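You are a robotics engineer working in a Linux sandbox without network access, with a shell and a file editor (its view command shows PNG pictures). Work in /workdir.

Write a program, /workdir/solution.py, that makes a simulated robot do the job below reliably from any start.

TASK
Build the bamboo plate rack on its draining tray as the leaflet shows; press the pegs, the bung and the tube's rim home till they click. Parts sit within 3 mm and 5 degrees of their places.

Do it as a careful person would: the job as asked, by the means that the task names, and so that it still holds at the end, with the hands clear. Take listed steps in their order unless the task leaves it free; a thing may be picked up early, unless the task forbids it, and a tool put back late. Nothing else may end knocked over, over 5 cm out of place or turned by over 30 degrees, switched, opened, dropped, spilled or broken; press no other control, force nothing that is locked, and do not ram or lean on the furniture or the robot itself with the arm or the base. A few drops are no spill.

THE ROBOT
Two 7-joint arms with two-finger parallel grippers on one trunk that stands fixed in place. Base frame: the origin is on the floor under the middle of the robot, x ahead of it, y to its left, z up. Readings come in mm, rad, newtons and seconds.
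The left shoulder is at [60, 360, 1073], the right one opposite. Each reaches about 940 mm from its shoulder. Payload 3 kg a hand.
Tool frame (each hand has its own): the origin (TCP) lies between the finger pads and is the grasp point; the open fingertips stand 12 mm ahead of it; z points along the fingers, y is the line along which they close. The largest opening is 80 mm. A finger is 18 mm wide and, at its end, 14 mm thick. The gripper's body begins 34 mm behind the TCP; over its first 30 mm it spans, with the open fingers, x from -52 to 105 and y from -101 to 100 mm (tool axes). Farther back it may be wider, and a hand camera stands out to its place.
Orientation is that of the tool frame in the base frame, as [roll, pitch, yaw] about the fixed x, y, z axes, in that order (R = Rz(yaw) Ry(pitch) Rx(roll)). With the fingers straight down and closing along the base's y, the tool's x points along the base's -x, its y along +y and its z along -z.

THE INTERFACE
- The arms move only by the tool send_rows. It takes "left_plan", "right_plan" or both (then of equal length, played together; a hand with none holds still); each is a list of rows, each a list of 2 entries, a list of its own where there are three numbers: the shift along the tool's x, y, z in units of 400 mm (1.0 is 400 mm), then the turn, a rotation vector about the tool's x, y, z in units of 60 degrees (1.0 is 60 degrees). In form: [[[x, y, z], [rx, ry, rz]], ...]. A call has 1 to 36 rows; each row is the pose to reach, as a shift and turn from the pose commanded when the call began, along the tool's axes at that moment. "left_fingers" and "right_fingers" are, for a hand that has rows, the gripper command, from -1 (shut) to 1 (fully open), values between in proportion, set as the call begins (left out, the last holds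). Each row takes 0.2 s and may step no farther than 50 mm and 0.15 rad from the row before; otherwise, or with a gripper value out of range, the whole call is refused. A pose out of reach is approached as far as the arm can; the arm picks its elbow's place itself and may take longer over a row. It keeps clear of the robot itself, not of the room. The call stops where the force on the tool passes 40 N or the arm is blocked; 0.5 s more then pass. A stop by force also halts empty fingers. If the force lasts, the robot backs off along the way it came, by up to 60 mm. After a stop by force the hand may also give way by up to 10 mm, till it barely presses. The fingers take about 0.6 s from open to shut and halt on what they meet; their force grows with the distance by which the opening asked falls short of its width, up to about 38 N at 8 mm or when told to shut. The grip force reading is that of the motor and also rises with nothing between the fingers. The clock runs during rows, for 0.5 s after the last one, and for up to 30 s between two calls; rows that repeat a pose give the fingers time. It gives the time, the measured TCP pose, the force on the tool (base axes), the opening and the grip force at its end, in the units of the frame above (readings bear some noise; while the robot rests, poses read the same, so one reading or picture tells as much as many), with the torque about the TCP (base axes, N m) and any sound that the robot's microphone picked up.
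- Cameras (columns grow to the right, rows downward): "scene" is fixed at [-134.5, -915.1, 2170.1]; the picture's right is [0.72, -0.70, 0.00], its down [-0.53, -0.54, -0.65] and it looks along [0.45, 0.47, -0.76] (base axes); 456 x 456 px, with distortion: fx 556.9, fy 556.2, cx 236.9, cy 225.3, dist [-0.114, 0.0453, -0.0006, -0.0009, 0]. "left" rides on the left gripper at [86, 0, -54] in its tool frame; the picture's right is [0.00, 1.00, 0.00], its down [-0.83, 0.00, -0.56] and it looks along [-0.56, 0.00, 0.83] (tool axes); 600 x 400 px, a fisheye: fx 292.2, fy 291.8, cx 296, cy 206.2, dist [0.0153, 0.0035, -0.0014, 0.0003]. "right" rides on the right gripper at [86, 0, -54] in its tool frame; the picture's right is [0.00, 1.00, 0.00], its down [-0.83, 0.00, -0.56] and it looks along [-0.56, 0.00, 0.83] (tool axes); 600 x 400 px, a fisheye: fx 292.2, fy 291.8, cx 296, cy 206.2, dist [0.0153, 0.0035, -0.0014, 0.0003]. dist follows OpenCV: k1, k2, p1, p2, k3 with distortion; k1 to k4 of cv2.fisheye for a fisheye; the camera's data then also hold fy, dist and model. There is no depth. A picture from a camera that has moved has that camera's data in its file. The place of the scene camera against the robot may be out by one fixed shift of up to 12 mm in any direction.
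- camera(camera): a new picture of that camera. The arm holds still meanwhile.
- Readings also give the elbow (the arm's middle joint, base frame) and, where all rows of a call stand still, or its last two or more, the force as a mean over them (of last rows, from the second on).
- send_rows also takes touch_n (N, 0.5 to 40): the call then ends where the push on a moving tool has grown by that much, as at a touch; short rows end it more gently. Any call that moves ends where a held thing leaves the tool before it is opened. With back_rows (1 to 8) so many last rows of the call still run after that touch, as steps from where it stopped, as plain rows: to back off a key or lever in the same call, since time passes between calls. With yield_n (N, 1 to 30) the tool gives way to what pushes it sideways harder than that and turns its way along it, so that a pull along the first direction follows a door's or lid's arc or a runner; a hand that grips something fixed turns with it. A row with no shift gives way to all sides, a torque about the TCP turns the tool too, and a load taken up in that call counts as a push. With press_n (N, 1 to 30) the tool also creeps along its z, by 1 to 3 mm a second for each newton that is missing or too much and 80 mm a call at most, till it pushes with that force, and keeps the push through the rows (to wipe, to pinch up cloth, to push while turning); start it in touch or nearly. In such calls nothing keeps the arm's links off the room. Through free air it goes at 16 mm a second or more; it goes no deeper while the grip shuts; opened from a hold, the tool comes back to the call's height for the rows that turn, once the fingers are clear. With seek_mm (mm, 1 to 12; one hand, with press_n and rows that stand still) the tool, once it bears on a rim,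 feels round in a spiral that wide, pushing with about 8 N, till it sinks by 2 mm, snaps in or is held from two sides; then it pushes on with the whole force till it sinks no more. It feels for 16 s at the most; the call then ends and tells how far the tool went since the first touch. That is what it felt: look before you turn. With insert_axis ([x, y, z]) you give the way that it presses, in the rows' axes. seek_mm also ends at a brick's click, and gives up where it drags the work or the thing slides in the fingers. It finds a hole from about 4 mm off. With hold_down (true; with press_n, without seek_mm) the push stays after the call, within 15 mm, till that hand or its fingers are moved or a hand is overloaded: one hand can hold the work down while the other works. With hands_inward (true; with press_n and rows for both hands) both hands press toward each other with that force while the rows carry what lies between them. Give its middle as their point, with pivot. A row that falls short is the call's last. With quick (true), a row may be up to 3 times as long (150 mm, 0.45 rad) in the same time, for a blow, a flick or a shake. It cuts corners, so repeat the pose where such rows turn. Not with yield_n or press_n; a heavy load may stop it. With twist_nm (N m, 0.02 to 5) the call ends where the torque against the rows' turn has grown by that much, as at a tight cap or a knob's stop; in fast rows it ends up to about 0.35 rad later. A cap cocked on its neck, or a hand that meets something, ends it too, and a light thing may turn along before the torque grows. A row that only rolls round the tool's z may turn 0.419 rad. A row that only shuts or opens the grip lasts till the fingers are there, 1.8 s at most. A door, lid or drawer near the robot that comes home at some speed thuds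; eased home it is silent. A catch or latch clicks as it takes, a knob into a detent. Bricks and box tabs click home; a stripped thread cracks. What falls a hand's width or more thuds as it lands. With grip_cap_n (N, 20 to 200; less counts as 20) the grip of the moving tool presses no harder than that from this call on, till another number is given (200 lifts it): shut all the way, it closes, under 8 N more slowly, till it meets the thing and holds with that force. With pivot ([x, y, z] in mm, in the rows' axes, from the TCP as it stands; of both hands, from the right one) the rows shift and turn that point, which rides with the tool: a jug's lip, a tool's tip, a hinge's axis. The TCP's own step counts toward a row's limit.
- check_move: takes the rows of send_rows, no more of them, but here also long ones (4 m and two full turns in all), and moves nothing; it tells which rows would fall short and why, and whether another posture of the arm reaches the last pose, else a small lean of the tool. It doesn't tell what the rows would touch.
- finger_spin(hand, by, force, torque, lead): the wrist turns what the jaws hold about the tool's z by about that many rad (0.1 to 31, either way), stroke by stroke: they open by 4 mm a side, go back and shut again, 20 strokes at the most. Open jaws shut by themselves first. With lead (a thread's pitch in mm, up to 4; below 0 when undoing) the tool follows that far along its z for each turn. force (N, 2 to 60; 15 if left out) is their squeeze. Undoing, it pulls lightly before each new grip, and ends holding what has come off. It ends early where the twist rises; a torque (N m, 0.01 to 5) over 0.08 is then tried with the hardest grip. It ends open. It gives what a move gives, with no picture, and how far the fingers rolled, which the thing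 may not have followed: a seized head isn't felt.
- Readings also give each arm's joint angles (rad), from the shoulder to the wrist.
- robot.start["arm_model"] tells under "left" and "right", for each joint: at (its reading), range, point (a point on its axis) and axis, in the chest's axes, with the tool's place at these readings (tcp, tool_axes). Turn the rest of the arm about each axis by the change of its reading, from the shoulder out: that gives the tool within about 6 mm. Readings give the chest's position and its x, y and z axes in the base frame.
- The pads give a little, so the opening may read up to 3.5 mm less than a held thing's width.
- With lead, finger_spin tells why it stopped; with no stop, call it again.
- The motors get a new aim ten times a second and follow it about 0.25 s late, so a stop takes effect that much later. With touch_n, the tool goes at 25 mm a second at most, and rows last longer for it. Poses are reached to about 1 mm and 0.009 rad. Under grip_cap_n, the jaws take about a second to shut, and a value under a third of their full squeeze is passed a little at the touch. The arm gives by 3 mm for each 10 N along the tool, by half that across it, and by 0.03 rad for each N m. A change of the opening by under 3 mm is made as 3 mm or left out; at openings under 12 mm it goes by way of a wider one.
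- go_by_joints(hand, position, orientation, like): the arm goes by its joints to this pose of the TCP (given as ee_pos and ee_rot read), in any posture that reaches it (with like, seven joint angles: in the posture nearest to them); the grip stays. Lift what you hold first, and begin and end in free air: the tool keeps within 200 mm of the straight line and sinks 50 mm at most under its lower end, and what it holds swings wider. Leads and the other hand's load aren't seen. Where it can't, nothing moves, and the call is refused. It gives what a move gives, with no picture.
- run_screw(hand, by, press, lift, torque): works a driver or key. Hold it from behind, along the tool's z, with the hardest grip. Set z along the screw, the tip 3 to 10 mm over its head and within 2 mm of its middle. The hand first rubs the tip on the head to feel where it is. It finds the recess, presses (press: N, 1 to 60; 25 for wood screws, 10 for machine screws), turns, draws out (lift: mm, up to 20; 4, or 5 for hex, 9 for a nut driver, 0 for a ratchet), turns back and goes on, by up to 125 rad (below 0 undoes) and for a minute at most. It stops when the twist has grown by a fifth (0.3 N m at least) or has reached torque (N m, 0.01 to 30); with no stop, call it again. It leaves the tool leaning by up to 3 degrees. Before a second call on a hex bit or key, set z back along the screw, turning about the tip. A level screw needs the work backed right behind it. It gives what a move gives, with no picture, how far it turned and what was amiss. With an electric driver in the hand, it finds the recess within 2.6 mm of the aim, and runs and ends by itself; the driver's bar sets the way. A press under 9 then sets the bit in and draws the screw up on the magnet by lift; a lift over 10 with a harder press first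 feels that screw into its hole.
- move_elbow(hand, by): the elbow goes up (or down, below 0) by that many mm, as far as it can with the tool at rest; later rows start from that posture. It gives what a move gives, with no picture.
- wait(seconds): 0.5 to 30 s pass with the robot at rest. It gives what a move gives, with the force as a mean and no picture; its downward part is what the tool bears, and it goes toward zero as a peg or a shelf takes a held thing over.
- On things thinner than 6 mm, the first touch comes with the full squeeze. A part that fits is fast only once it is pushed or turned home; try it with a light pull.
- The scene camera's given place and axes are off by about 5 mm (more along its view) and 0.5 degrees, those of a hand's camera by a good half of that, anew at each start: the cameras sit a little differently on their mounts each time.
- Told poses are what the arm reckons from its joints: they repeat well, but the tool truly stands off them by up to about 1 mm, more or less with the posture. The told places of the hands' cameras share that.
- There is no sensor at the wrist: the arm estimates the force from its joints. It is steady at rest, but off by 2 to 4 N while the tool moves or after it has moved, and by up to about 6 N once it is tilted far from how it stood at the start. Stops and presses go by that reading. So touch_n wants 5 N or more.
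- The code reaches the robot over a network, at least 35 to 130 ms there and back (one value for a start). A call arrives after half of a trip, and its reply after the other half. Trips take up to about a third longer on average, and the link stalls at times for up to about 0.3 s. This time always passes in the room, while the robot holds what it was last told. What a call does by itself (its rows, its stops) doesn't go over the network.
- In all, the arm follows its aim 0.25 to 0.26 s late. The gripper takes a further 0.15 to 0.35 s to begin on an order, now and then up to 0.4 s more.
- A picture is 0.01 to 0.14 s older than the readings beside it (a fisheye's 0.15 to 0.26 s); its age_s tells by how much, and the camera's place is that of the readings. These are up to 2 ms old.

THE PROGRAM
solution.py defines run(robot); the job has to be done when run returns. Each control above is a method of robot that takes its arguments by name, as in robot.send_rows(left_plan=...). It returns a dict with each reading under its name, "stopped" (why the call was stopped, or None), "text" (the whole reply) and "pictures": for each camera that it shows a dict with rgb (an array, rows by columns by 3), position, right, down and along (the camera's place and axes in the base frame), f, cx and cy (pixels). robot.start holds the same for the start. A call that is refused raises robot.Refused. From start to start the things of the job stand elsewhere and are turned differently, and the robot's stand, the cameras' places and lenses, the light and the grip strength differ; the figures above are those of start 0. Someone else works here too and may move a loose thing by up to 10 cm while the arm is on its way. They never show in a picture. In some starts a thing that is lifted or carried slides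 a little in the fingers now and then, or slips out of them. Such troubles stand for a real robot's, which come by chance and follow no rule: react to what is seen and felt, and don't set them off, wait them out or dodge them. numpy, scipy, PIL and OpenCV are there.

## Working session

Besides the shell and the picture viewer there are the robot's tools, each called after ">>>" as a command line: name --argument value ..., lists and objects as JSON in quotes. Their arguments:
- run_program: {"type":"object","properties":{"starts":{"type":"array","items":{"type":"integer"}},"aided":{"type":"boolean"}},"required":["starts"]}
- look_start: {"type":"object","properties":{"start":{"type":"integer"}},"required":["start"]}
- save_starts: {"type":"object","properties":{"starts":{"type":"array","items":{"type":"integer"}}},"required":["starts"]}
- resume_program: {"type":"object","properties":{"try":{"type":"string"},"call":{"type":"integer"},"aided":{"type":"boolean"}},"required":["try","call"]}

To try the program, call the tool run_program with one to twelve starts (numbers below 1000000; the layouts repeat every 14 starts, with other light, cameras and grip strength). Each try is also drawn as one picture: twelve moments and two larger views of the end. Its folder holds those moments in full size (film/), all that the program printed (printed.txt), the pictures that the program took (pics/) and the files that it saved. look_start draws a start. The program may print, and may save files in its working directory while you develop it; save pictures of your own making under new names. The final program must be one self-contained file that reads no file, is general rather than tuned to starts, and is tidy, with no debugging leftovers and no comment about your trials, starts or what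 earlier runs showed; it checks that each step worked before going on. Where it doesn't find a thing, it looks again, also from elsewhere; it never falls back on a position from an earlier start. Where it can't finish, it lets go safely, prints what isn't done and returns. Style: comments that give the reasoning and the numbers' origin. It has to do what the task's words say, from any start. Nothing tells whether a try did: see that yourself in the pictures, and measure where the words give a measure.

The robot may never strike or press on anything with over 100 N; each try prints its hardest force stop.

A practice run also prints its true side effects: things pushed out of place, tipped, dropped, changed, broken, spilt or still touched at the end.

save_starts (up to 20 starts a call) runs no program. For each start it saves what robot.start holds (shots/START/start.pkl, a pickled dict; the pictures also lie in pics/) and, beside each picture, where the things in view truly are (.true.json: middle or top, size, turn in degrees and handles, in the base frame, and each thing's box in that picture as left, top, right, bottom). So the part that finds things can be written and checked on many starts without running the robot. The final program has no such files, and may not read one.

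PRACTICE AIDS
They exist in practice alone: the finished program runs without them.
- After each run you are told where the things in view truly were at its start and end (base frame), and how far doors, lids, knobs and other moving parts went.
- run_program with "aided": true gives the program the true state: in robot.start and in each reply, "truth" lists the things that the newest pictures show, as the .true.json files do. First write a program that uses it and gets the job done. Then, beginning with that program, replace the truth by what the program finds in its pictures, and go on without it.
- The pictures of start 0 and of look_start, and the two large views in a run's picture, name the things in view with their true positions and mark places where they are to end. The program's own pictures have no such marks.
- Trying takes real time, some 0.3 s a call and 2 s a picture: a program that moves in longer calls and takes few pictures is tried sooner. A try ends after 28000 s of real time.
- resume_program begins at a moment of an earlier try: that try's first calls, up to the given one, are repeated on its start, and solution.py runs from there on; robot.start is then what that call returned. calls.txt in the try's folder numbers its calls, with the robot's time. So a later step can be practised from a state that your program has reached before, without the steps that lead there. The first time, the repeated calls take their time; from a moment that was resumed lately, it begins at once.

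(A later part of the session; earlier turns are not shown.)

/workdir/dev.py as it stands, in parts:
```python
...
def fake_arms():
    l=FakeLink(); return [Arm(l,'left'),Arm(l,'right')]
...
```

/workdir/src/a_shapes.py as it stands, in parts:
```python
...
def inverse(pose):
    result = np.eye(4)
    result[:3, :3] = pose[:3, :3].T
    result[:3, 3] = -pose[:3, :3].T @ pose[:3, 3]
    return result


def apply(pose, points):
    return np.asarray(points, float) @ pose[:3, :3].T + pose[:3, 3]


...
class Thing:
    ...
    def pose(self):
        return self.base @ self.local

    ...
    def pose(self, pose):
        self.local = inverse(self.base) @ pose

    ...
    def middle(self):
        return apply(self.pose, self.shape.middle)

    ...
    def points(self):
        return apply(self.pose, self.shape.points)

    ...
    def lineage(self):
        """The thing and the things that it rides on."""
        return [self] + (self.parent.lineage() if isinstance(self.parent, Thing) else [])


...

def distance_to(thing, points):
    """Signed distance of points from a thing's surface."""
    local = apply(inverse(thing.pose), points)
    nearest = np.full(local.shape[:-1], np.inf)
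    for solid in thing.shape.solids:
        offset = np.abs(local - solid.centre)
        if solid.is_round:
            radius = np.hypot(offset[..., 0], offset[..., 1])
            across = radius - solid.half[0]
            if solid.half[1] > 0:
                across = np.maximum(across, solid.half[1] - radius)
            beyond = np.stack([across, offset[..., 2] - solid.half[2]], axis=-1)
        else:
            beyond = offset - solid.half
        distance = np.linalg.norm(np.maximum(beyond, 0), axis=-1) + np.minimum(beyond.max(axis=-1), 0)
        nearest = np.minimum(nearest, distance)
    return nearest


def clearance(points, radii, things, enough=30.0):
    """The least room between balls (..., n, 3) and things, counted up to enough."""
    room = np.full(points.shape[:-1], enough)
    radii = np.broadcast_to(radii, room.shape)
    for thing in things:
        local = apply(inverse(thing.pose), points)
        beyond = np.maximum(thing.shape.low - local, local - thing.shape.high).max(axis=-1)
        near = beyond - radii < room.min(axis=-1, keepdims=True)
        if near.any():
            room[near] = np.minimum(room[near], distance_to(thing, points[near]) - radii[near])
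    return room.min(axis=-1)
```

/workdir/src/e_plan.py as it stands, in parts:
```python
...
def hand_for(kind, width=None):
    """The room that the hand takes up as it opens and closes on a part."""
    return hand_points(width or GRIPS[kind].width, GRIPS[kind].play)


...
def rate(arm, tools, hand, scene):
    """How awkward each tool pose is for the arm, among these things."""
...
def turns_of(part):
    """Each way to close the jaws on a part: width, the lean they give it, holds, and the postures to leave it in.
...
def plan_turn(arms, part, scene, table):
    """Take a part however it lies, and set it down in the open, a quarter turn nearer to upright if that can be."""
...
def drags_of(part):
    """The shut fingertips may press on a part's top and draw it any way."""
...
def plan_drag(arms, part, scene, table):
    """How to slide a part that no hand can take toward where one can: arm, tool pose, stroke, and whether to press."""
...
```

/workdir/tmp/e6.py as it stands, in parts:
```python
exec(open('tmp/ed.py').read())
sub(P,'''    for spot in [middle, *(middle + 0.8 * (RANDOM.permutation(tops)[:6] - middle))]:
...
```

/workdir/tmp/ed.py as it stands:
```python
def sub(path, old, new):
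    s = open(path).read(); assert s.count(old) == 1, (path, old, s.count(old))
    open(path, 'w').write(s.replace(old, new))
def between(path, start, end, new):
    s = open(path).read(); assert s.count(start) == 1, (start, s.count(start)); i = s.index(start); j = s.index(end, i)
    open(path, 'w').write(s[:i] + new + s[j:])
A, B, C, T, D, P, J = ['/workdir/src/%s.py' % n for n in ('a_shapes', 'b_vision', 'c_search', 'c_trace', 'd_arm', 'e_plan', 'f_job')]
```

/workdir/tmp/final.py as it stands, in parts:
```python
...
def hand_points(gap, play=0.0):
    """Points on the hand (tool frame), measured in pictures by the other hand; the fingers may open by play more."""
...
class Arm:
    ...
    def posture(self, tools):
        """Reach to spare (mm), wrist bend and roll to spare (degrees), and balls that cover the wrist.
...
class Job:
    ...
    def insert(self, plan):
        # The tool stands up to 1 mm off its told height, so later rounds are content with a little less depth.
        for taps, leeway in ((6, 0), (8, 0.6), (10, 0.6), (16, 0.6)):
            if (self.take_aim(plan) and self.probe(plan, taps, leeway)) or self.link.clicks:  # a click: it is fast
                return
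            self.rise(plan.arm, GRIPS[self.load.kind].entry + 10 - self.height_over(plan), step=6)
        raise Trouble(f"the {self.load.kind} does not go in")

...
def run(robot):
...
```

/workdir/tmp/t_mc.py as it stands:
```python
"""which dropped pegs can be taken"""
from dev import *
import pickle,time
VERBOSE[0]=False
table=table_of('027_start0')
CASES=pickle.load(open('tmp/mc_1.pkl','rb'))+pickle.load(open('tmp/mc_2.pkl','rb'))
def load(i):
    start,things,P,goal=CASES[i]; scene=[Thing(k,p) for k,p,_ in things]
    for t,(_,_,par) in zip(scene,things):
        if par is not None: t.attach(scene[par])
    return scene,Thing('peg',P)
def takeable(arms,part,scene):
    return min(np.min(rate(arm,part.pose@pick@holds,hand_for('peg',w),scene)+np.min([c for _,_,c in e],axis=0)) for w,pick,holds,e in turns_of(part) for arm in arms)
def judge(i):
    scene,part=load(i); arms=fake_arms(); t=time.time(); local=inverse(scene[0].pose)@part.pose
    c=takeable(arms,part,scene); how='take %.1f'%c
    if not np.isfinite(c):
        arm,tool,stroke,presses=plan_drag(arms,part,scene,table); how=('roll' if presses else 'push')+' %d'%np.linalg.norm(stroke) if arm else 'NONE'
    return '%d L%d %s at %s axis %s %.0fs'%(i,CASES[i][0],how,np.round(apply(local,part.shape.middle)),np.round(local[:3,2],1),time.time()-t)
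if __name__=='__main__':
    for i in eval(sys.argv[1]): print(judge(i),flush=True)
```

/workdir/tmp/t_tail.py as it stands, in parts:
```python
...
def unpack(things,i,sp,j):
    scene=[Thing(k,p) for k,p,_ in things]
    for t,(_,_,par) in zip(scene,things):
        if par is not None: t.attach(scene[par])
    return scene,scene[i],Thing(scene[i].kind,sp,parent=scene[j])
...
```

```bash
cd /workdir && cat > tmp/t_why.py <<'EOF'
import sys; sys.path.insert(0,'/workdir/tmp')
from t_tail import *
arms=fake_arms()
def load(a):
    f,i=a.split(':'); return unpack(*pickle.load(open('tmp/bad%s.pkl'%f,'rb'))[int(i)])
def why(a):
    scene,part,seat=load(a); others=[t for t in scene if t is not part]
    near=[t for t in others if t.parent is None and distance_to(t,part.middle)<170]
    def take(sc): return min([np.min(rate(arm,part.pose@pick@holds,hand_for(part.kind,w),sc)+np.min([c for _,_,c in e],axis=0)) for w,pick,holds,e in turns_of(part) for arm in arms]+[np.inf])
    s=drags_of(part)[0]
    def press(sc): return min(rate(arm,s.tools,hand_points(0),sc).min() for arm in arms)
    print(a,part.kind,part.middle.round(),'reach %.0f'%max(arm.posture(s.tools)[0].max() for arm in arms),'take %.1f press %.1f alone %.1f %.1f'%(take(others),press(others),take([]),press([])),
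          [(t.kind,int(clearance(part.points,0,[t],200.0)),'%.1f'%take([o for o in others if t not in o.lineage()]),'%.1f'%press([o for o in others if t not in o.lineage()])) for t in near],flush=True)
if __name__=='__main__':
    for a in sys.argv[1:]: why(a)
EOF
./py tmp/t_why.py 11:{0..10} 12:{4..9}
```

```text
11:0 sieve [ 918. -502.  744.] reach 44 take inf press inf alone 5.4 0.0 [('tube', 18, '5.4', '0.0'), ('holder', 112, 'inf', 'inf')]
11:1 sieve [ 941. -519.  744.] reach 20 take inf press inf alone inf 0.2 [('tube', 37, 'inf', '0.2'), ('holder', 138, 'inf', 'inf')]
11:2 sieve [ 943. -517.  744.] reach 18 take inf press inf alone inf 0.2 [('tube', 40, 'inf', '0.3'), ('holder', 138, 'inf', 'inf')]
11:3 sieve [ 979. -425.  744.] reach -4 take inf press inf alone inf inf [('tube', 110, 'inf', 'inf'), ('holder', 109, 'inf', 'inf')]
11:4 bung [ 710. -347.  750.] reach 239 take inf press inf alone 4.1 0.0 [('tray', 104, 'inf', 'inf'), ('tube', 45, '4.9', '0.0'), ('holder', 2, '4.1', '0.0'), ('rim', 148, 'inf', 'inf')]
11:5 bung [ 705. -347.  750.] reach 244 take inf press inf alone 4.1 0.0 [('tray', 104, 'inf', 'inf'), ('tube', 40, '4.5', '0.0'), ('holder', 6, '4.1', '0.0'), ('rim', 144, 'inf', 'inf')]
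11:6 rail [983. 139. 751.] reach -2 take inf press inf alone inf inf [('leaflet', -9, 'inf', 'inf')]
11:7 rim [ 997. -233.  746.] reach -24 take inf press inf alone inf inf [('leaflet', -9, 'inf', 'inf'), ('holder', 110, 'inf', 'inf')]
11:8 rim [ 970. -194.  746.] reach -5 take inf press inf alone inf inf [('leaflet', -9, 'inf', 'inf'), ('holder', 81, 'inf', 'inf')]
11:9 rim [1032. -312.  746.] reach -51 take inf press inf alone inf inf []
11:10 rim [ 981. -211.  746.] reach -13 take inf press inf alone inf inf [('leaflet', 135, 'inf', 'inf'), ('holder', 91, 'inf', 'inf')]
12:4 rim [ 978. -331.  746.] reach 2 take inf press inf alone inf inf [('tray', 130, 'inf', 'inf'), ('leaflet', 109, 'inf', 'inf')]
12:5 rim [ 991. -198.  746.] reach -24 take inf press inf alone inf inf [('tray', 80, 'inf', 'inf'), ('leaflet', -9, 'inf', 'inf')]
12:6 rim [ 984. -314.  746.] reach -4 take inf press inf alone inf inf [('tray', 121, 'inf', 'inf'), ('leaflet', 92, 'inf', 'inf')]
12:7 rim [ 978. -235.  746.] reach -6 take inf press inf alone inf inf [('tray', 73, 'inf', 'inf'), ('leaflet', 13, 'inf', 'inf')]
12:8 rim [ 997. -207.  746.] reach -28 take inf press inf alone inf inf [('tray', 87, 'inf', 'inf'), ('leaflet', -9, 'inf', 'inf')]
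12:9 sieve [ 986. -452.  744.] reach -13 take inf press inf alone inf inf [('tube', 71, 'inf', 'inf')]
```

```bash
cd /workdir && cat > tmp/t_x.py <<'EOF'
from dev import *
exec(open('tmp/t_mc.py').read().split("if __name__")[0])
arms=fake_arms(); bad=[]; t=time.time(); intray=0
for i in range(len(CASES)):
    scene,part=load(i); c=takeable(arms,part,scene); local=inverse(scene[0].pose)@part.pose; m=apply(local,part.shape.middle); tr=abs(m[0])<165 and abs(m[1])<95; intray+=tr
    if not np.isfinite(c):
        bad.append(i); print(i,'L',CASES[i][0],'TRAY' if tr else '',m.round(),local[:3,2].round(1),'nopegs %.1f notube %.1f'%(takeable(arms,part,[t for t in scene if not(t.kind=='peg' and t.parent.kind=='holder')]),takeable(arms,part,[t for t in scene if t.kind!='tube'])),flush=True)
print(len(bad),intray,bad,time.time()-t)
EOF
./py tmp/t_x.py; cat tmp/o13.txt
```

```text
2 L 0 TRAY [ 92. -34.  10.] [ 0.5 -0.9  0. ] nopegs inf notube inf
3 L 0 TRAY [  2. -70.  10.] [-0.9 -0.3  0. ] nopegs inf notube inf
4 L 0 TRAY [13. 13. 21.] [-0.9  0.2 -0.3] nopegs inf notube inf
5 L 0  [177.   9.   6.] [-0.  1.  0.] nopegs inf notube inf
7 L 0 TRAY [86.  2. 10.] [-0.1  1.   0. ] nopegs inf notube inf
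16 L 0  [179.  53.   6.] [-0.  1.  0.] nopegs inf notube inf
17 L 0  [174.  69.   6.] [0. 1. 0.] nopegs inf notube inf
22 L 1  [176.  17.   6.] [ 0.2 -1.  -0. ] nopegs inf notube inf
34 L 1 TRAY [87. -2. 10.] [ 0.1 -1.   0. ] nopegs inf notube inf
35 L 1  [192.  30.   6.] [-0.2 -1.   0. ] nopegs inf notube inf
Still running in the background as job /tmp/bash_jobs.1000/0c796a5fdcb5 (pid 17781).
```

```bash
cd /workdir; tail -n +11 /tmp/bash_jobs.1000/0c796a5fdcb5/stdout; cat tmp/o13.txt; top -bn1 | head -12; cat py
```

```text
36 L 1  [188.  25.   6.] [-0.3 -0.9 -0. ] nopegs inf notube inf
38 L 1  [183.  13.   6.] [-0.2 -1.  -0. ] nopegs inf notube inf
44 L 2  [243.  52.  22.] [-0.1  1.  -0. ] nopegs 9.2 notube inf
45 L 2  [176.  -1.   7.] [-0.1  1.   0. ] nopegs inf notube inf
49 L 2  [291.  38.   7.] [ 0.1  1.  -0. ] nopegs inf notube inf
51 L 2  [  69. -113.    6.] [ 1.  -0.1  0. ] nopegs inf notube inf
59 L 2  [274. 193.  15.] [ 0.8  0.6 -0.2] nopegs inf notube inf
63 L 3 TRAY [  1. -64.  11.] [ 1. -0.  0.] nopegs inf notube inf
65 L 3 TRAY [111.  -6.  10.] [-1.   0.3  0. ] nopegs inf notube inf
73 L 3  [188. -37.   6.] [-0.4 -0.9  0. ] nopegs 9.3 notube inf
76 L 3 TRAY [ 56. -85.  10.] [ 1. -0.  0.] nopegs inf notube inf
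77 L 3  [179. -86.   6.] [-0.7 -0.8 -0. ] nopegs inf notube inf
81 L 4  [  4. 284.   6.] [ 0.9  0.3 -0. ] nopegs inf notube inf
82 L 4  [-82. 226.   6.] [-0.1  1.   0. ] nopegs 8.5 notube 8.7
83 L 4  [-55. 166.   6.] [ 0.2  1.  -0. ] nopegs 5.5 notube 8.4
84 L 4  [-66. 300.  21.] [-0.9  0.3  0. ] nopegs 9.2 notube inf
NO 0 L 3 bung [ 674. -277.  765.] tray [211. -99.  25.] up [-0.  0. -1.] ['NONE'] 81s
top - 13:18:01 up 14:14,  0 users,  load average: 2.42, 2.34, 2.18
Tasks: 83 total, 3 running, 80 sleep, 0 d-sleep, 0 stopped, 0 zombie
%Cpu(s): 95.5 us,  2.3 sy,  0.0 ni,  0.0 id,  0.0 wa,  0.0 hi,  0.0 si,  2.3 st 
MiB Mem :   3984.7 total,   3338.1 free,    592.7 used,    310.8 buff/cache     
MiB Swap:      0.0 total,      0.0 free,      0.0 used.   3392.1 avail Mem 

  PID USER      PR  NI    VIRT    RES    SHR S  %CPU  %MEM     TIME+ COMMAND
17622 agent     20   0  502692 128568  46012 R  97.0   3.2  26:37.05 python3.13
17784 agent     20   0  529884 162220  45016 R  97.0   4.0  19:53.47 python3.13
    1 root      10 -10   69568  15836  10072 S   0.0   0.4   4:01.88 process_a+
    2 root      20   0       0      0      0 S   0.0   0.0   0:00.02 kthreadd
    3 root      20   0       0      0      0 S   0.0   0.0   0:00.00 pool_work+
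#!/bin/sh
cd /workdir; PYTHONPATH=$PYTHONPATH:/workdir exec python3 "$@"
```

```bash
cd /workdir && kill -- -$(cat /tmp/bash_jobs.1000/0c796a5fdcb5/pid); cat > tmp/t_x.py <<'EOF'
from dev import *
exec(open('tmp/t_mc.py').read().split("if __name__")[0])
import cProfile,pstats
arms=fake_arms()
def f():
    scene,part=load(7); print(plan_turn(arms,part,scene,table).cost,len(hand_for('peg')),[len(h) for _,_,h,_ in turns_of(part)])
    print(plan_drag(arms,part,scene,table)[2:])
cProfile.run('f()','tmp/prof'); pstats.Stats('tmp/prof').sort_stats('cumtime').print_stats(16)
EOF
./py tmp/t_x.py | cut -c1-150 | grep -v '^$'
```

```text
inf 529 [35, 565, 35, 35, 574, 35]
(array([ 42.66, -14.33,  -0.  ]), False)
Sat Dec 26 13:19:20 2026    tmp/prof
         961105 function calls (930864 primitive calls) in 39.586 seconds
   Ordered by: cumulative time
   List reduced from 224 to 16 due to restriction <16>
   ncalls  tottime  percall  cumtime  percall filename:lineno(function)
        1    0.000    0.000   39.586   39.586 {built-in method builtins.exec}
        1    0.000    0.000   39.586   39.586 <string>:1(<module>)
        1    0.000    0.000   39.586   39.586 /workdir/tmp/t_x.py:5(f)
        1    0.012    0.012   25.644   25.644 <string>:1639(plan_drag)
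     3702    4.351    0.001   24.917    0.007 <string>:371(clearance)
      262    1.260    0.005   22.908    0.087 <string>:1287(rate_hand)
      160    0.011    0.000   21.258    0.133 <string>:1301(rate)
    92159   19.131    0.000   19.131    0.000 {method 'reduce' of 'numpy.ufunc' objects}
     2094    5.183    0.002   18.296    0.009 <string>:352(distance_to)
      137    0.000    0.000   18.074    0.132 {built-in method builtins.min}
      132    0.004    0.000   18.073    0.137 <string>:1653(<genexpr>)
       21    0.005    0.000   17.489    0.833 <string>:1506(turns_of)
       30    0.133    0.004   17.063    0.569 <string>:1475(pinches)
    35164    0.041    0.000   15.349    0.000 {method 'max' of 'numpy.ndarray' objects}
       60    0.260    0.004   11.386    0.190 <string>:1465(rate_contact)
```

```bash
cd /workdir && cat > tmp/e7.py <<'EOF'
exec(open('tmp/ed.py').read())
s=open(A).read()
i=s.index('def distance_to(thing, points):')
s=s[:i]+'''def seen_from(thing, points):
    """The points in a thing's frame, as three rows of x, y and z, which are faster to work on than columns."""
    pose = inverse(thing.pose)
    return pose[:3, :3] @ np.reshape(points, (-1, 3)).T + pose[:3, 3:]


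def distance_to(thing, points):
    """Signed distance of points from a thing's surface."""
    local, nearest = seen_from(thing, points), np.inf
    for solid in thing.shape.solids:
        offset = np.abs(local - solid.centre[:, None])
        if solid.is_round:
            radius = np.linalg.norm(offset[:2], axis=0)
            across = radius - solid.half[0]
            if solid.half[1] > 0:
                across = np.maximum(across, solid.half[1] - radius)
            beyond = np.array([across, offset[2] - solid.half[2]])
        else:
            beyond = offset - solid.half[:, None]
        nearest = np.minimum(nearest, np.linalg.norm(np.maximum(beyond, 0), axis=0) + np.minimum(beyond.max(axis=0), 0))
    return nearest.reshape(np.shape(points)[:-1])


def clearance(points, radii, things, enough=30.0):
    """The least room between balls (..., n, 3) and things, counted up to enough."""
    room = np.full(points.shape[:-1], enough)
    radii, ends = np.broadcast_to(radii, room.shape), np.reshape(points, (-1, 3))
    ball = ends.mean(axis=0), 0
    for thing in things:
        local = seen_from(thing, points)
        beyond = np.maximum(thing.shape.low[:, None] - local, local - thing.shape.high[:, None]).max(axis=0)
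        near = beyond.reshape(room.shape) - radii < room.min(axis=-1, keepdims=True)
        if near.any():
            room[near] = np.minimum(room[near], distance_to(thing, points[near]) - radii[near])
    return room.min(axis=-1)
'''
s=s.replace('''    radii, ends = np.broadcast_to(radii, room.shape), np.reshape(points, (-1, 3))
    ball = ends.mean(axis=0), 0
''','''    radii = np.broadcast_to(radii, room.shape)
''')
open(A,'w').write(s)
EOF
python3 tmp/e7.py; ./py tmp/t_x.py | cut -c1-150 | grep -v '^$'
```

```text
inf 529 [35, 565, 35, 35, 574, 35]
(array([ 42.66, -14.33,  -0.  ]), False)
Sat Dec 26 13:20:03 2026    tmp/prof
         1032957 function calls (1002716 primitive calls) in 20.805 seconds
   Ordered by: cumulative time
   List reduced from 229 to 16 due to restriction <16>
   ncalls  tottime  percall  cumtime  percall filename:lineno(function)
        1    0.000    0.000   20.805   20.805 {built-in method builtins.exec}
        1    0.000    0.000   20.805   20.805 <string>:1(<module>)
        1    0.000    0.000   20.804   20.804 /workdir/tmp/t_x.py:5(f)
        1    0.009    0.009   12.933   12.933 <string>:1643(plan_drag)
      262    1.337    0.005   11.477    0.044 <string>:1291(rate_hand)
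     3702    2.432    0.001   11.308    0.003 <string>:375(clearance)
       21    0.005    0.000   10.622    0.506 <string>:1510(turns_of)
       30    0.129    0.004   10.222    0.341 <string>:1479(pinches)
      160    0.014    0.000    9.709    0.061 <string>:1305(rate)
      137    0.000    0.000    8.146    0.059 {built-in method builtins.min}
      132    0.004    0.000    8.146    0.062 <string>:1657(<genexpr>)
    15208    3.891    0.000    6.940    0.000 <string>:352(seen_from)
     2094    2.912    0.001    6.781    0.003 <string>:358(distance_to)
       60    0.344    0.006    6.096    0.102 <string>:1469(rate_contact)
        1    0.001    0.001    4.265    4.265 <string>:1551(plan_turn)
```

```bash
cd /workdir; pgrep -af t_tail; tail -5 tmp/o13.txt; wc -l src/*.py; ls
```

```text
NO 0 L 3 bung [ 674. -277.  765.] tray [211. -99.  25.] up [-0.  0. -1.] ['NONE'] 81s
   385 src/a_shapes.py
   311 src/b_vision.py
   172 src/c_search.py
   178 src/c_trace.py
   199 src/d_arm.py
   463 src/e_plan.py
   733 src/f_job.py
  2441 total
__pycache__
base.py
dev.py
fin.py
geo.py
lg
log.txt
mk.sh
old
pics
py
runs
shots
solution.py
src
st
start0
tmp
truth.py
v.py
```

```bash
cd /workdir; cat src/e_plan.py
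```

```text
# ----------------------------------------------------------------------------
# Planning: which hand takes a part, and how, so that it can also put it down.
# ----------------------------------------------------------------------------

# width: across the jaws; play: how much wider they open on the way in and out; tip: of the fingers above the part's
# underside; period: the turn after which it fits its seat again; entry: how far it sinks into the seat before release;
# within: a height over that place that it gets under only inside the seat, past any bevel or step at the edge.
Grip = namedtuple("Grip", "width play tip period entry within")
GRIPS = {
    "foot": Grip(20.0, 18.0, 8.0, 180, BRACKET_TOP - TRAY_FLOOR, 2.3),
    "rail": Grip(22.0, 20.0, 6.0, 180, FOOT_HEIGHT - FOOT_NOTCH_FLOOR + RAIL_NOTCH, 4.5),
    "peg": Grip(13.0, 8.0, 50.0, 15, TENON, 8.4),
    "bung": Grip(21.0, 17.0, 9.5, 15, BUNG_STEM, 4.5),
    "sieve": Grip(53.6, 14.4, 4.0, 15, 3.0, 1.8),
    "tube": Grip(54.0, 18.0, 80.0, 15, SOCKET_TOP - TRAY_FLOOR - SIEVE_HEIGHT, 4.5),
    "rim": Grip(59.6, 14.4, 2.0, 180, RIM_SKIRT, 5.0),
}
# The fingers don't fit into the socket beside the sieve, so it sinks the rest of the way by itself.
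SIEVE_FALL = SOCKET_TOP - TRAY_FLOOR - GRIPS["sieve"].entry
TILTS = (0.0, 20.0, 27.0, 34.0, 40.0, 45.0, 50.0)
MOST_TILT = 53.0  # beyond it the hand's body meets the table
LOOK_HEIGHT = 45.0  # of the tool above a grasp, for the picture before it
DETOUR = 2.0  # the cost of putting a part down on the way and taking it anew

# hold: the tool in the part's frame; pick and put: how the part leans in the jaws, from how it lay and from its goal.
Plan = namedtuple("Plan", "cost arm hold width pick goal put")
NO_PLAN = Plan(np.inf, *[None] * 6)


def cheapest(plans):
    return min([NO_PLAN, *plans], key=lambda plan: plan.cost)


def shortfall(value, least, wish):
    """0 at the wish and above, 1 at the least that will do, endless below it."""
    return np.where(value < least, np.inf, np.maximum((wish - value) / (wish - least), 0) ** 2)


def hand_for(kind, width=None):
    """The room that the hand takes up as it opens and closes on a part."""
    return hand_points(width or GRIPS[kind].width, GRIPS[kind].play)


def rate_hand(tools, hand, scene):
    """How tight the room is for the hand's points at each of these poses."""
    world, is_tip = apply_all(tools, hand), hand[:, 2] > -10
    tips, body = world[:, is_tip], world[:, ~is_tip]
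    # The fingertips have to work close over the table and the rack. Heights are known to 1 mm, places only to 3.
    rack = [thing for thing in scene if thing.lineage()[-1].kind == "tray" and thing.kind != "peg"]
    under = np.minimum(clearance(tips, 0, rack, 1.0), tips[..., 2].min(axis=1) - TABLE_Z)
    beside = clearance(tips + 3 * UP, 0, rack, 4.5)
    room = np.min([clearance(tips, 0, [thing for thing in scene if thing not in rack], 12.0),
                   clearance(body, 2, scene, 12.0), body[..., 2].min(axis=1) - TABLE_Z], axis=0)
    able = (under >= 0.5) & (-tools[:, 2, 2] >= np.cos(np.radians(MOST_TILT)))
    return np.where(able, shortfall(room, 2.5, 12) + 3 * shortfall(beside, 0.5, 4.5), np.inf)


def rate(arm, tools, hand, scene):
    """How awkward each tool pose is for the arm, among these things."""
    shape, tools = tools.shape[:-2], tools.reshape(-1, 4, 4)
    cost = np.zeros(len(tools))
    for poses in (raised(tools, LOOK_HEIGHT), tools):
        reach, bend, roll, balls = arm.posture(poses)
        cost = np.maximum(cost, shortfall(reach, 4, 30) + shortfall(bend, 5, 35) + shortfall(roll, 22, 45))
    marks = np.array([(0, -25, 0), (0, 25, 0), (0, 0, -40)])
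    for failed in arm.failures:  # what did not work once is better tried some other way
        apart = np.linalg.norm(apply_all(tools - failed, marks), axis=-1).max(axis=1)
        cost += np.exp(-(apart / 25) ** 2)
    able = np.isfinite(cost)
    cost[able] += (rate_hand(tools[able], hand, scene)
                   + shortfall(clearance(balls[able], WRIST_RADIUS, scene, 12.0), 2.5, 12))
    return cost.reshape(shape)


def rate_own_room(kind, holds, wish):
    """How near the hand's body comes to the part that it holds."""
    points = hand_points(GRIPS[kind].width)
    return shortfall(clearance(apply_all(holds, points[points[:, 2] < -30]), 0, [Thing(kind, np.eye(4))]), 3, wish)


def resting_places(kind, posture, yaws, scene, table):
    """Free places on the table for a part in this posture, and how cramped or near the edge each is."""
    spots = itertools.product(range(540, 861, 40), range(-560, 561, 40), yaws)
    places = np.array([pose_of((x, y, 0), yaw) for x, y, yaw in spots]) @ posture
    points = SHAPES[kind].points
    points = apply_all(places, points[::len(points) // 40])
    costs = (shortfall(clearance(points, 0, scene, 130.0), 22, 130)
             + shortfall(inside(table, points).min(axis=1), 20, 130))
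    return places[np.isfinite(costs)], costs[np.isfinite(costs)]


# -- upright parts ------------------------------------------------------------


def tip_depth(tilt):
    """How far the fingers' lowest corner (12 mm ahead, 9 mm aside) lies under the TCP."""
    return 12 * np.cos(np.radians(tilt)) + 9 * np.abs(np.sin(np.radians(tilt)))


@functools.cache
def holds_of(kind):
    """Tool poses in the part's frame (by yaw, then all the rest), and how much less good each is."""
    offsets = np.arange(-90, 91, 15) if kind == "rail" else (-62, -15, 0, 15, 62) if kind == "foot" else [0]
    # With the camera lowered the seat is seen poorly; but a peg wedged in among others may leave no choice.
    choices = list(itertools.product(TILTS + (-20.0,) * (kind == "peg"), offsets))
    holds = np.array([tool_pose((offset, 0, GRIPS[kind].tip + tip_depth(tilt)), 0, tilt) for tilt, offset in choices])
    costs = np.array([0.3 * (tilt / 45) ** 2 + 0.5 * (offset / 90) ** 2 + 1.5 * (tilt < 0) for tilt, offset in choices])
    turns = np.array([pose_of(yaw=yaw) for yaw in range(0, 360, 180 if kind in BARS else 15)])
    return turns[:, None] @ holds, costs + rate_own_room(kind, holds, 6)


def rolls_of(kind):
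    """A bar at the end of the reach may be taken or set down leaning: 12 degrees gain 40 mm.

    So leaning, a foot has 0.9 mm to spare between its brackets, a rail only 0.4 in its notches.
    """
    angles = (0, -6, 6, -12, 12) if kind in BARS else (0,)
    rolls = [pose_of((0, 0, 3 + 10 * abs(np.sin(np.radians(angle)))), roll=angle) @ pose_of((0, 0, -3))
             for angle in angles]
    return np.array(rolls), (np.array(angles) / (7 if kind == "rail" else 10)) ** 2


def rate_holds(arm, kind, pose, holds, scene):
    """The cost of each hold on a part at this pose, and the best roll for it."""
    rolls, costs = rolls_of(kind)
    rated = rate(arm, pose @ rolls[:, None, None] @ holds, hand_for(kind), scene)
    rated += costs[:, None, None]
    return rated.min(axis=0), rolls[rated.argmin(axis=0)]


def rate_picks(arms, kind, pose, scene):
    """For each arm and hold, the cost of taking a part from this pose, and the roll to take it with."""
    holds, costs = holds_of(kind)
    rated = {arm: rate_holds(arm, kind, pose, holds, scene) for arm in arms}
    return {arm: (picks + costs, rolls) for arm, (picks, rolls) in rated.items()}


def release_pose(goal):
    return raised(goal.pose, SIEVE_FALL * (goal.kind == "sieve" and goal.parent is not None))


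def rate_puts(arms, goal, scene):
    """The same for setting a part down."""
    return {arm: rate_holds(arm, goal.kind, release_pose(goal), holds_of(goal.kind)[0], scene) for arm in arms}


def least_of(rated):
    return min(costs.min() for costs, _ in rated.values())


def combine(part, picks, goal, puts):
    """The best plan from these costs. The part may arrive turned by any multiple of its period."""
    holds, grip, plans = holds_of(part.kind)[0], GRIPS[part.kind], []
    for arm, turn in itertools.product(picks, range(0, 360, grip.period)):
        put_costs, put_rolls = (np.roll(values, -turn * len(holds) // 360, axis=0) for values in puts[arm])
        spin = pose_of(yaw=turn)
        total = picks[arm][0] + put_costs + abs(wrapped(yaw_of(goal.pose @ spin) - yaw_of(part.pose))) / 5000
        best = np.unravel_index(total.argmin(), total.shape)
        turned_goal = Thing(part.kind, goal.pose @ spin, parent=goal.parent)
        plans.append(Plan(total[best], arm, holds[best], grip.width, picks[arm][1][best],
                          turned_goal, inverse(spin) @ put_rolls[best] @ spin))
    return cheapest(plans)


def plan_move(arms, part, seat, scene, table):
    """How to take an upright part, and where to: its seat, or a resting place if no one hold serves both ends."""
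    kind = part.kind
    picks, puts = rate_picks(arms, kind, part.pose, scene), rate_puts(arms, seat, scene)
    best = combine(part, picks, seat, puts)
    least = DETOUR + least_of(picks) + least_of(puts)
    if np.isinf(least_of(puts)):
        raise Trouble(f"no hand can get at the {kind}'s place")
    if kind == "peg" or best.cost <= least:  # a peg does not stand safely by itself
        return best
    yaws = range(0, 180, 30) if kind in BARS else range(0, 180, 60) if kind == "rim" else (0,)
    places, _ = resting_places(kind, raised(np.eye(4), TABLE_Z), yaws, scene, table)
    # Both arms reach best in the middle of the table's near side.
    for pose in sorted(places, key=lambda pose: np.hypot(pose[0, 3] - 500, pose[1, 3]))[:60]:
        rest = Thing(kind, pose)
        first = combine(part, picks, rest, rate_puts(arms, rest, scene))
        if first.cost + DETOUR < best.cost:
            second = combine(rest, rate_picks(arms, kind, pose, scene), seat, puts)
            best = cheapest([best, first._replace(cost=first.cost + DETOUR + second.cost)])
        if best.cost < least + 0.5:
            break
    return best


# -- fallen parts -------------------------------------------------------------
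# Near the table the hand can tilt by some 45 degrees either way about the line that the jaws close along,
# but hardly at all about any other. So a part is righted by quarter turns about that line.

PAD = np.array(list(itertools.product(range(-9, 10, 2), [0], range(-12, 13, 2))), float)
INNER_PAD = PAD[(np.abs(PAD) <= (7, 0, 10)).all(axis=1)]  # 2 mm inside its edges


def turns_to_go(kind, pose):
    """How many quarter turns a part is from upright; a bar on its side or back has to go by way of its end."""
    along, _, up = pose[2, :3]
    half_way = abs(along) > 0.7 if kind in BARS else up > -0.7
    return 0 if up > 0.7 else 1 if half_way else 2


def laid(kind, closing):
    """The part's pose with its middle at the origin, its axis along x, and this direction in it along y."""
    pose, axis = np.eye(4), AXES[kind]
    closing = unit(closing - axis * (closing @ axis))
    pose[:3, :3] = axis, closing, np.cross(axis, closing)
    return pose @ pose_of(-SHAPES[kind].middle)


def closings_of(part):
    """The directions in a part that the jaws could close along, as it lies."""
    up = part.pose[2, :3]
    if part.kind in BARS:
        return [direction for direction in np.vstack([np.eye(3)[1:], -np.eye(3)[1:]]) if abs(direction @ up) < 0.75]
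    # A lying one may be taken with the hand rolled by up to 35 degrees about it, which gains reach.
    angles = np.arctan2(up[1], up[0]) + np.radians(np.add.outer((0, 180), (0, 30, 55, 70, 90, 110, 125, 150))).ravel()
    return [direction for direction in np.c_[np.cos(angles), np.sin(angles), 0 * angles] if abs(direction @ up) < 0.6]


def rate_contact(kind, holds, width, pad):
    """How poorly these points of the pads hold a part, so far apart: a long patch in their middle does best."""
    touch = np.all([distance_to(Thing(kind, np.eye(4)), apply_all(holds, pad + (0, side * width / 2, 0))) < 0.01
                    for side in (-1, 1)], axis=0)
    shares = touch / np.maximum(touch.sum(axis=1, keepdims=True), 1)
    centres = shares @ pad
    length = np.sqrt(12 * np.maximum(shares @ np.sum(pad ** 2, axis=1) - np.sum(centres ** 2, axis=1), 0))
    return shortfall(length, 5, 18) + 0.5 * np.sum(centres ** 2, axis=1) / 10 ** 2


def pinches(kind, closing, width, pose):
    """The holds along this closing direction that clear the table at this pose, and how poorly each holds."""
    frame, half = laid(kind, closing), np.ptp(SHAPES[kind].points @ AXES[kind]) / 2
    step = max(3, half / 6)
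    spots = itertools.product(np.arange(-6, 7) * step, [0], range(-15, 16, 3))
    spots = np.array([pose_of(spot) for spot in spots])
    holds = inverse(frame) @ spots[:, None] @ np.array([tool_pose((0, 0, 0), 0, tilt) for tilt in range(0, 360, 5)])
    holds = holds[-(pose @ holds)[..., 2, 2] > np.cos(np.radians(MOST_TILT))]
    costs = rate_contact(kind, holds, width - 0.2, INNER_PAD)
    if kind == "peg":  # if need be it is nipped by the very fingertips, which have to get down to its axis
        costs = np.minimum(costs, 4 + rate_contact(kind, holds, width - 0.2, PAD))
    costs += 0.5 * ((frame @ holds)[:, 0, 3] / 90) ** 2  # best of all near the part's middle
    holds, costs = holds[np.isfinite(costs)], costs[np.isfinite(costs)]
    costs += 2 * rate_own_room(kind, holds, 18)  # the hand must not brush a bar that stands on its end
    able = np.isfinite(costs + rate_hand(pose @ holds, hand_for(kind, width), []))
    return holds[able], costs[able]


def postures_of(kind, closing):
    """Each way to set a part down over the origin with this direction level: its pose, its lean, and the cost."""
    shape = SHAPES[kind]
    for quarter in range(4):
        pose = rested(kind, pose_of(pitch=90 * quarter) @ laid(kind, closing))
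        # A small, low part rights itself from a lean; the bung, which tips soonest, from 24 degrees.
        # The sieve on its edge does so from 9, and only leaning does it keep the hand's camera off the table.
        squat = kind not in BARS + ("peg",) and np.ptp(apply(pose, shape.points)[:, 2]) < 25
        for lean in (0, -6, 6, -12, 12) if squat else (0, -5, 5) if kind == "sieve" else (0,):
            leaning = rested(kind, turned(pose, pose_of(pitch=lean), (0, 0, TABLE_Z)))
            yield pose, inverse(pose) @ leaning, 2 * DETOUR * (1 + turns_to_go(kind, pose)) + abs(lean) / 20


def turns_of(part):
    """Each way to close the jaws on a part: width, the lean they give it, holds, and the postures to leave it in.

    With each posture come its lean and the cost of each hold, as far as the table alone decides that.
    """
    kind = part.kind
    for closing in closings_of(part):
        width = np.ptp(part.shape.points @ closing) if kind in BARS else GRIPS[kind].width
        direction = part.pose[:3, :3] @ closing
        # The jaws may close level on a bar that leans sideways; they turn it as they do.
        slope = np.arcsin(direction[2])
        for angle in (0, slope) if kind in BARS and abs(slope) > 0.05 else (0,):
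            pose = turned(part.pose, from_twist(np.r_[0, 0, 0, angle * unit(np.cross(UP, direction))]), part.middle)
            holds, costs = pinches(kind, closing, width, pose)
            if len(holds):
                yield width, inverse(part.pose) @ pose, holds, [
                    (posture, lean, costs + abs(angle) + abs(slope) + cost
                     + rate_hand(posture @ lean @ holds, hand_for(kind, width), []))
                    for posture, lean, cost in postures_of(kind, closing)]


def find_rest(arms, plan, part, scene, table):
    """Complete a plan, whose goal is as yet a posture over the origin, with a roomy place near by."""
    kind, hand = part.kind, hand_for(part.kind, plan.width)
    places, costs = resting_places(kind, plan.goal.pose, range(0, 360, 30), scene, table)
    costs += np.linalg.norm(places[:, :2, 3] - part.middle[:2], axis=1) / 600
    costs += rate(plan.arm, places @ plan.put @ plan.hold, hand, scene)
    for failed in plan.arm.failures:  # something unseen may stand there
        costs += 2 * np.exp(-(np.linalg.norm(places[:, :2, 3] - failed[:2, 3], axis=1) / 120) ** 2)
    if not np.isfinite(costs).any():
        return NO_PLAN
    best = np.argsort(costs)[:300]
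    places, costs, to_go = places[best], costs[best], turns_to_go(kind, plan.goal.pose)
    if to_go:  # a hand has to be able to turn it further from there
        onward = [holds[rated.argmin()] for _, _, holds, endings in turns_of(plan.goal) for posture, _, rated in endings
                  if turns_to_go(kind, posture) < to_go and np.isfinite(rated).any()]
        retakes = [rate(arm, places @ hold, hand, scene) for arm in arms for hold in onward]
        costs += np.min(retakes, axis=0) if retakes else np.inf
    return plan._replace(cost=plan.cost + costs.min(), goal=Thing(kind, places[costs.argmin()]))


def plan_turn(arms, part, scene, table):
    """Take a part however it lies, and set it down in the open, a quarter turn nearer to upright if that can be."""
    plans = {}
    for (width, pick, holds, endings), arm in itertools.product(turns_of(part), arms):
        picks = rate(arm, part.pose @ pick @ holds, hand_for(part.kind, width), scene)
        for posture, lean, costs in endings:
            best = (picks + costs).argmin()
            plan = Plan(picks[best] + costs[best], arm, holds[best], width, pick, Thing(part.kind, posture), lean)
            key = arm, turns_to_go(part.kind, posture)
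            plans[key] = cheapest([plans.get(key, NO_PLAN), plan])
    best = NO_PLAN
    for plan in sorted(plans.values(), key=lambda plan: plan.cost):
        if plan.cost < best.cost:
            best = cheapest([best, find_rest(arms, plan, part, scene, table)])
    return best


def plan_aside(arms, part, scene, table):
    """Where to set down a part that is already in the hand."""
    arm, hold = part.parent, inverse(part.local)
    closing = np.round(hold[:3, 1]) if part.kind in BARS else hold[:3, 1]
    plans = [Plan(cost, arm, hold, arm.gap, None, Thing(part.kind, posture), lean)
             for posture, lean, cost in postures_of(part.kind, closing)]
    return cheapest(find_rest(arms, plan, part, scene, table) for plan in plans)


def plan_step(arms, part, seat, scene, table):
    """The next move that brings a part nearer to its seat."""
    scene = [thing for thing in scene if thing is not part]
    is_ready = seat.parent and not turns_to_go(part.kind, part.pose)
    plan = plan_move(arms, part, seat, scene, table) if is_ready else NO_PLAN
    return plan if plan.arm else plan_turn(arms, part, scene, table)


# -- pressing and sliding -----------------------------------------------------


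def pressing_on(spot, yaws=range(0, 360, 15), tilts=TILTS):
    """Tool poses with the fingertips bearing on a spot from above, and how much less good each is."""
    choices = np.array(list(itertools.product(yaws, tilts)))
    # A tilted finger bears with its lower edge.
    tools = [tool_pose(spot, yaw, tilt) @ pose_of((9 * (tilt > 0), 0, -12)) for yaw, tilt in choices]
    return np.array(tools), (choices[:, 1] / 45) ** 2


def plan_push(arms, seat, offsets, opening, scene):
    """An arm, and the tool pose at which its fingertips would bear on the top of a part in this seat.

    Of the offsets along the part, the first will be used if it can be.
    """
    best = (np.inf, None, None)
    for (rank, offset), arm in itertools.product(enumerate(offsets), arms):
        tools, costs = pressing_on(apply(seat.pose, (offset, 0, seat.shape.high[2])))
        costs += 3 * rank + rate(arm, tools, hand_points(opening), scene)
        costs += np.linalg.norm(tools - arm.tool, axis=1) @ [0.05, 0.05, 0.05, 1 / 300]  # from where the hand is
        best = min(best, (costs.min(), arm, tools[costs.argmin()]), key=lambda entry: entry[0])
    return best[1:]


# A way to slide a part: how it lies as it goes, the direction, and the tool poses to start from, with their costs.
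Slide = namedtuple("Slide", "pose way tools costs presses")


def drags_of(part):
    """The shut fingertips may press on a part's top and draw it any way."""
    points = part.points
    tops = points[points[:, 2] > points[:, 2].max() - 0.5]
    middle, presses = tops.mean(axis=0), []
    corners = tops[np.unique([(tops @ pose_of(yaw=yaw)[:3, 0]).argmax() for yaw in range(0, 360, 45)])]
    for spot in [middle, *(middle + 0.8 * (corners - middle))]:
        tools, costs = pressing_on(spot)  # the farther from its middle, the more it will swing round
        presses += zip(costs / 3 + np.linalg.norm(spot - middle) / 60, tools)
    costs, tools = map(np.array, zip(*presses))
    return [Slide(part.pose, pose_of(yaw=yaw)[:3, 0], tools, costs, True) for yaw in range(0, 360, 20)]


def shoves_of(peg):
    """Fingertips only skid along a lying peg. So they push it from behind, or lie flat on it and roll it."""
    for quarter in range(4):
        for askew in (0,) if quarter % 2 else range(-21, 22, 7):  # the walls of a narrow gap turn it their way
            pose = turned(peg.pose, pose_of(yaw=askew), peg.middle)
            yaws = np.degrees(np.arctan2(pose[1, 2], pose[0, 2])) + 90 * np.arange(quarter, quarter + 4)
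            way = pose_of(yaw=yaws[0])[:3, 0]
            rear = peg.middle - 6.5 * way if quarter % 2 else apply(pose, (0, 0, PEG_HEIGHT * quarter / 2))
            tools, costs = pressing_on(rear - 19 * way, yaws)
            # They reach 3 mm under its axis, or else stay high enough to pass over the tray's wall.
            yield Slide(pose, way, np.vstack([raised(tools, -3), raised(tools, 2.5)]),
                        np.r_[costs, costs + 1] / 3 + abs(askew) / 10, False)
            if quarter % 2:
                yield Slide(pose, way, *pressing_on(peg.middle + 6.5 * UP, yaws, [0]), True)


def plan_drag(arms, part, scene, table):
    """How to slide a part that no hand can take toward where one can: arm, tool pose, stroke, and whether to press."""
    best, is_peg = (np.inf, None, None, None, None), part.kind == "peg"
    holds = [(width, pick @ hold) for width, pick, holds, _ in turns_of(part) for hold in holds]
    if np.ptp(part.points[:, 2]) > 60 or not holds:  # a tall one would only fall over
        return best[1:]
    hand = hand_for(part.kind, max(width for width, _ in holds))
    holds = np.array([holds[index][1] for index in RANDOM.permutation(len(holds))[:300]])
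    for slide, length in itertools.product((shoves_of if is_peg else drags_of)(part), (12, 25, 50, 80, 120, 170)):
        shift, points = length * slide.way, apply(slide.pose, part.shape.points)
        on_way = points + np.linspace(2 * UP, shift + 2 * UP, length // 4)[1:, None]
        if inside(table, points + shift).min() < 0 or any(
                clearance(on_way, 0, [thing]).min() < clearance(points + 2 * UP, 0, [thing], 0.0) - 1 for thing in scene):
            continue
        cost = length / 60 + min(rate(arm, shifted(slide.pose, shift) @ holds, hand, scene).min() for arm in arms)
        # A peg may stray or jam, so it goes by short strokes. It rolls half as far as the fingers go.
        stroke = slide.way * min(2 * length if slide.presses else length + 7, 45) if is_peg else shift
        for arm in arms if cost < best[0] else ():
            rated = cost + slide.costs + rate(arm, slide.tools, hand_points(0), scene + [part] * (not slide.presses))
            tools, rated = slide.tools[np.argsort(rated)[:100]], np.sort(rated)[:100]
            rated += np.maximum(*(rate(arm, shifted(tools, stroke / by), hand_points(0), scene) for by in (1, 2)))
            if rated.min() < best[0]:
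                best = rated.min(), arm, tools[rated.argmin()], stroke, slide.presses
    return best[1:]


WALL_WIDTH, WALL_OPENING = 3.0, 16.0


def wall_holds():
    """Pinches of the tray's wall away from brackets, boss and socket, the fingertips 1.5 mm over its floor."""
    x, y = np.array(TRAY_HALF) - WALL_WIDTH / 2
    spots = [(along, sign * y, 0) for along in (-90, -40, 10) for sign in (-1, 1)] + [(-x, 0, 90), (x, -20, 90)]
    return np.array([tool_pose((x, y, TRAY_FLOOR + 1.5 + tip_depth(tilt)), yaw + turn, tilt)
                     for (x, y, yaw), turn, tilt in itertools.product(spots, (0, 180), (0, 20, 34))])


def reach_cost(arms, pose):
    """How awkward the worst seat would be with the tray at this pose. The hand brings the sieve past the pegs."""
    tray = Thing("tray", pose)
    pegs = [Thing("peg", pose @ rail @ peg) for rail in SEATS["rail"] for peg in SEATS["peg"]]
    return max(least_of(rate_puts(arms, Thing(kind, pose @ seat, parent=tray), [tray] + pegs * (kind == "sieve")))
               for kind in ("bung", "foot", "rail", "sieve") for seat in SEATS[kind])


def plan_pull(arms, tray, origin, scene, table):
    """A short, free slide of the tray that brings all seats into easy reach, if one is needed: arm, hold and shift."""
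    best = (reach_cost(arms, tray.pose), None, None, None)
    if best[0] < 1.2:
        return best[1:]
    others, tools = [thing for thing in scene if tray not in thing.lineage()], tray.pose @ wall_holds()
    hand = hand_points(WALL_OPENING)
    starts = {arm: rate(arm, tools, hand, [thing for thing in scene if thing is not tray]) for arm in arms}
    for length, heading in itertools.product((32, 47, 60, 80), range(135, 226, 15)):
        shift = apply(pose_of(yaw=heading), (length, 0, 0))
        # If it can be helped, the tray stays within 5 cm of where it was found.
        cost = (length / 100) ** 2 + 3 * (np.linalg.norm(tray.middle + shift - origin) > 50)
        on_way = [Thing("tray", shifted(tray.pose, share * shift)) for share in (0.5, 1)]
        if (cost >= best[0] or inside(table, on_way[-1].points).min() < 5
                or any(overlaps(thing, others, depth=-4.0) for thing in on_way)):
            continue
        cost += reach_cost(arms, on_way[-1].pose)
        for arm in arms if cost < best[0] else ():
            rated = cost + np.maximum(starts[arm], rate(arm, shifted(tools, shift), hand, others))
            best = min(best, (rated.min(), arm, wall_holds()[rated.argmin()], shift), key=lambda entry: entry[0])
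    return best[1:]
```

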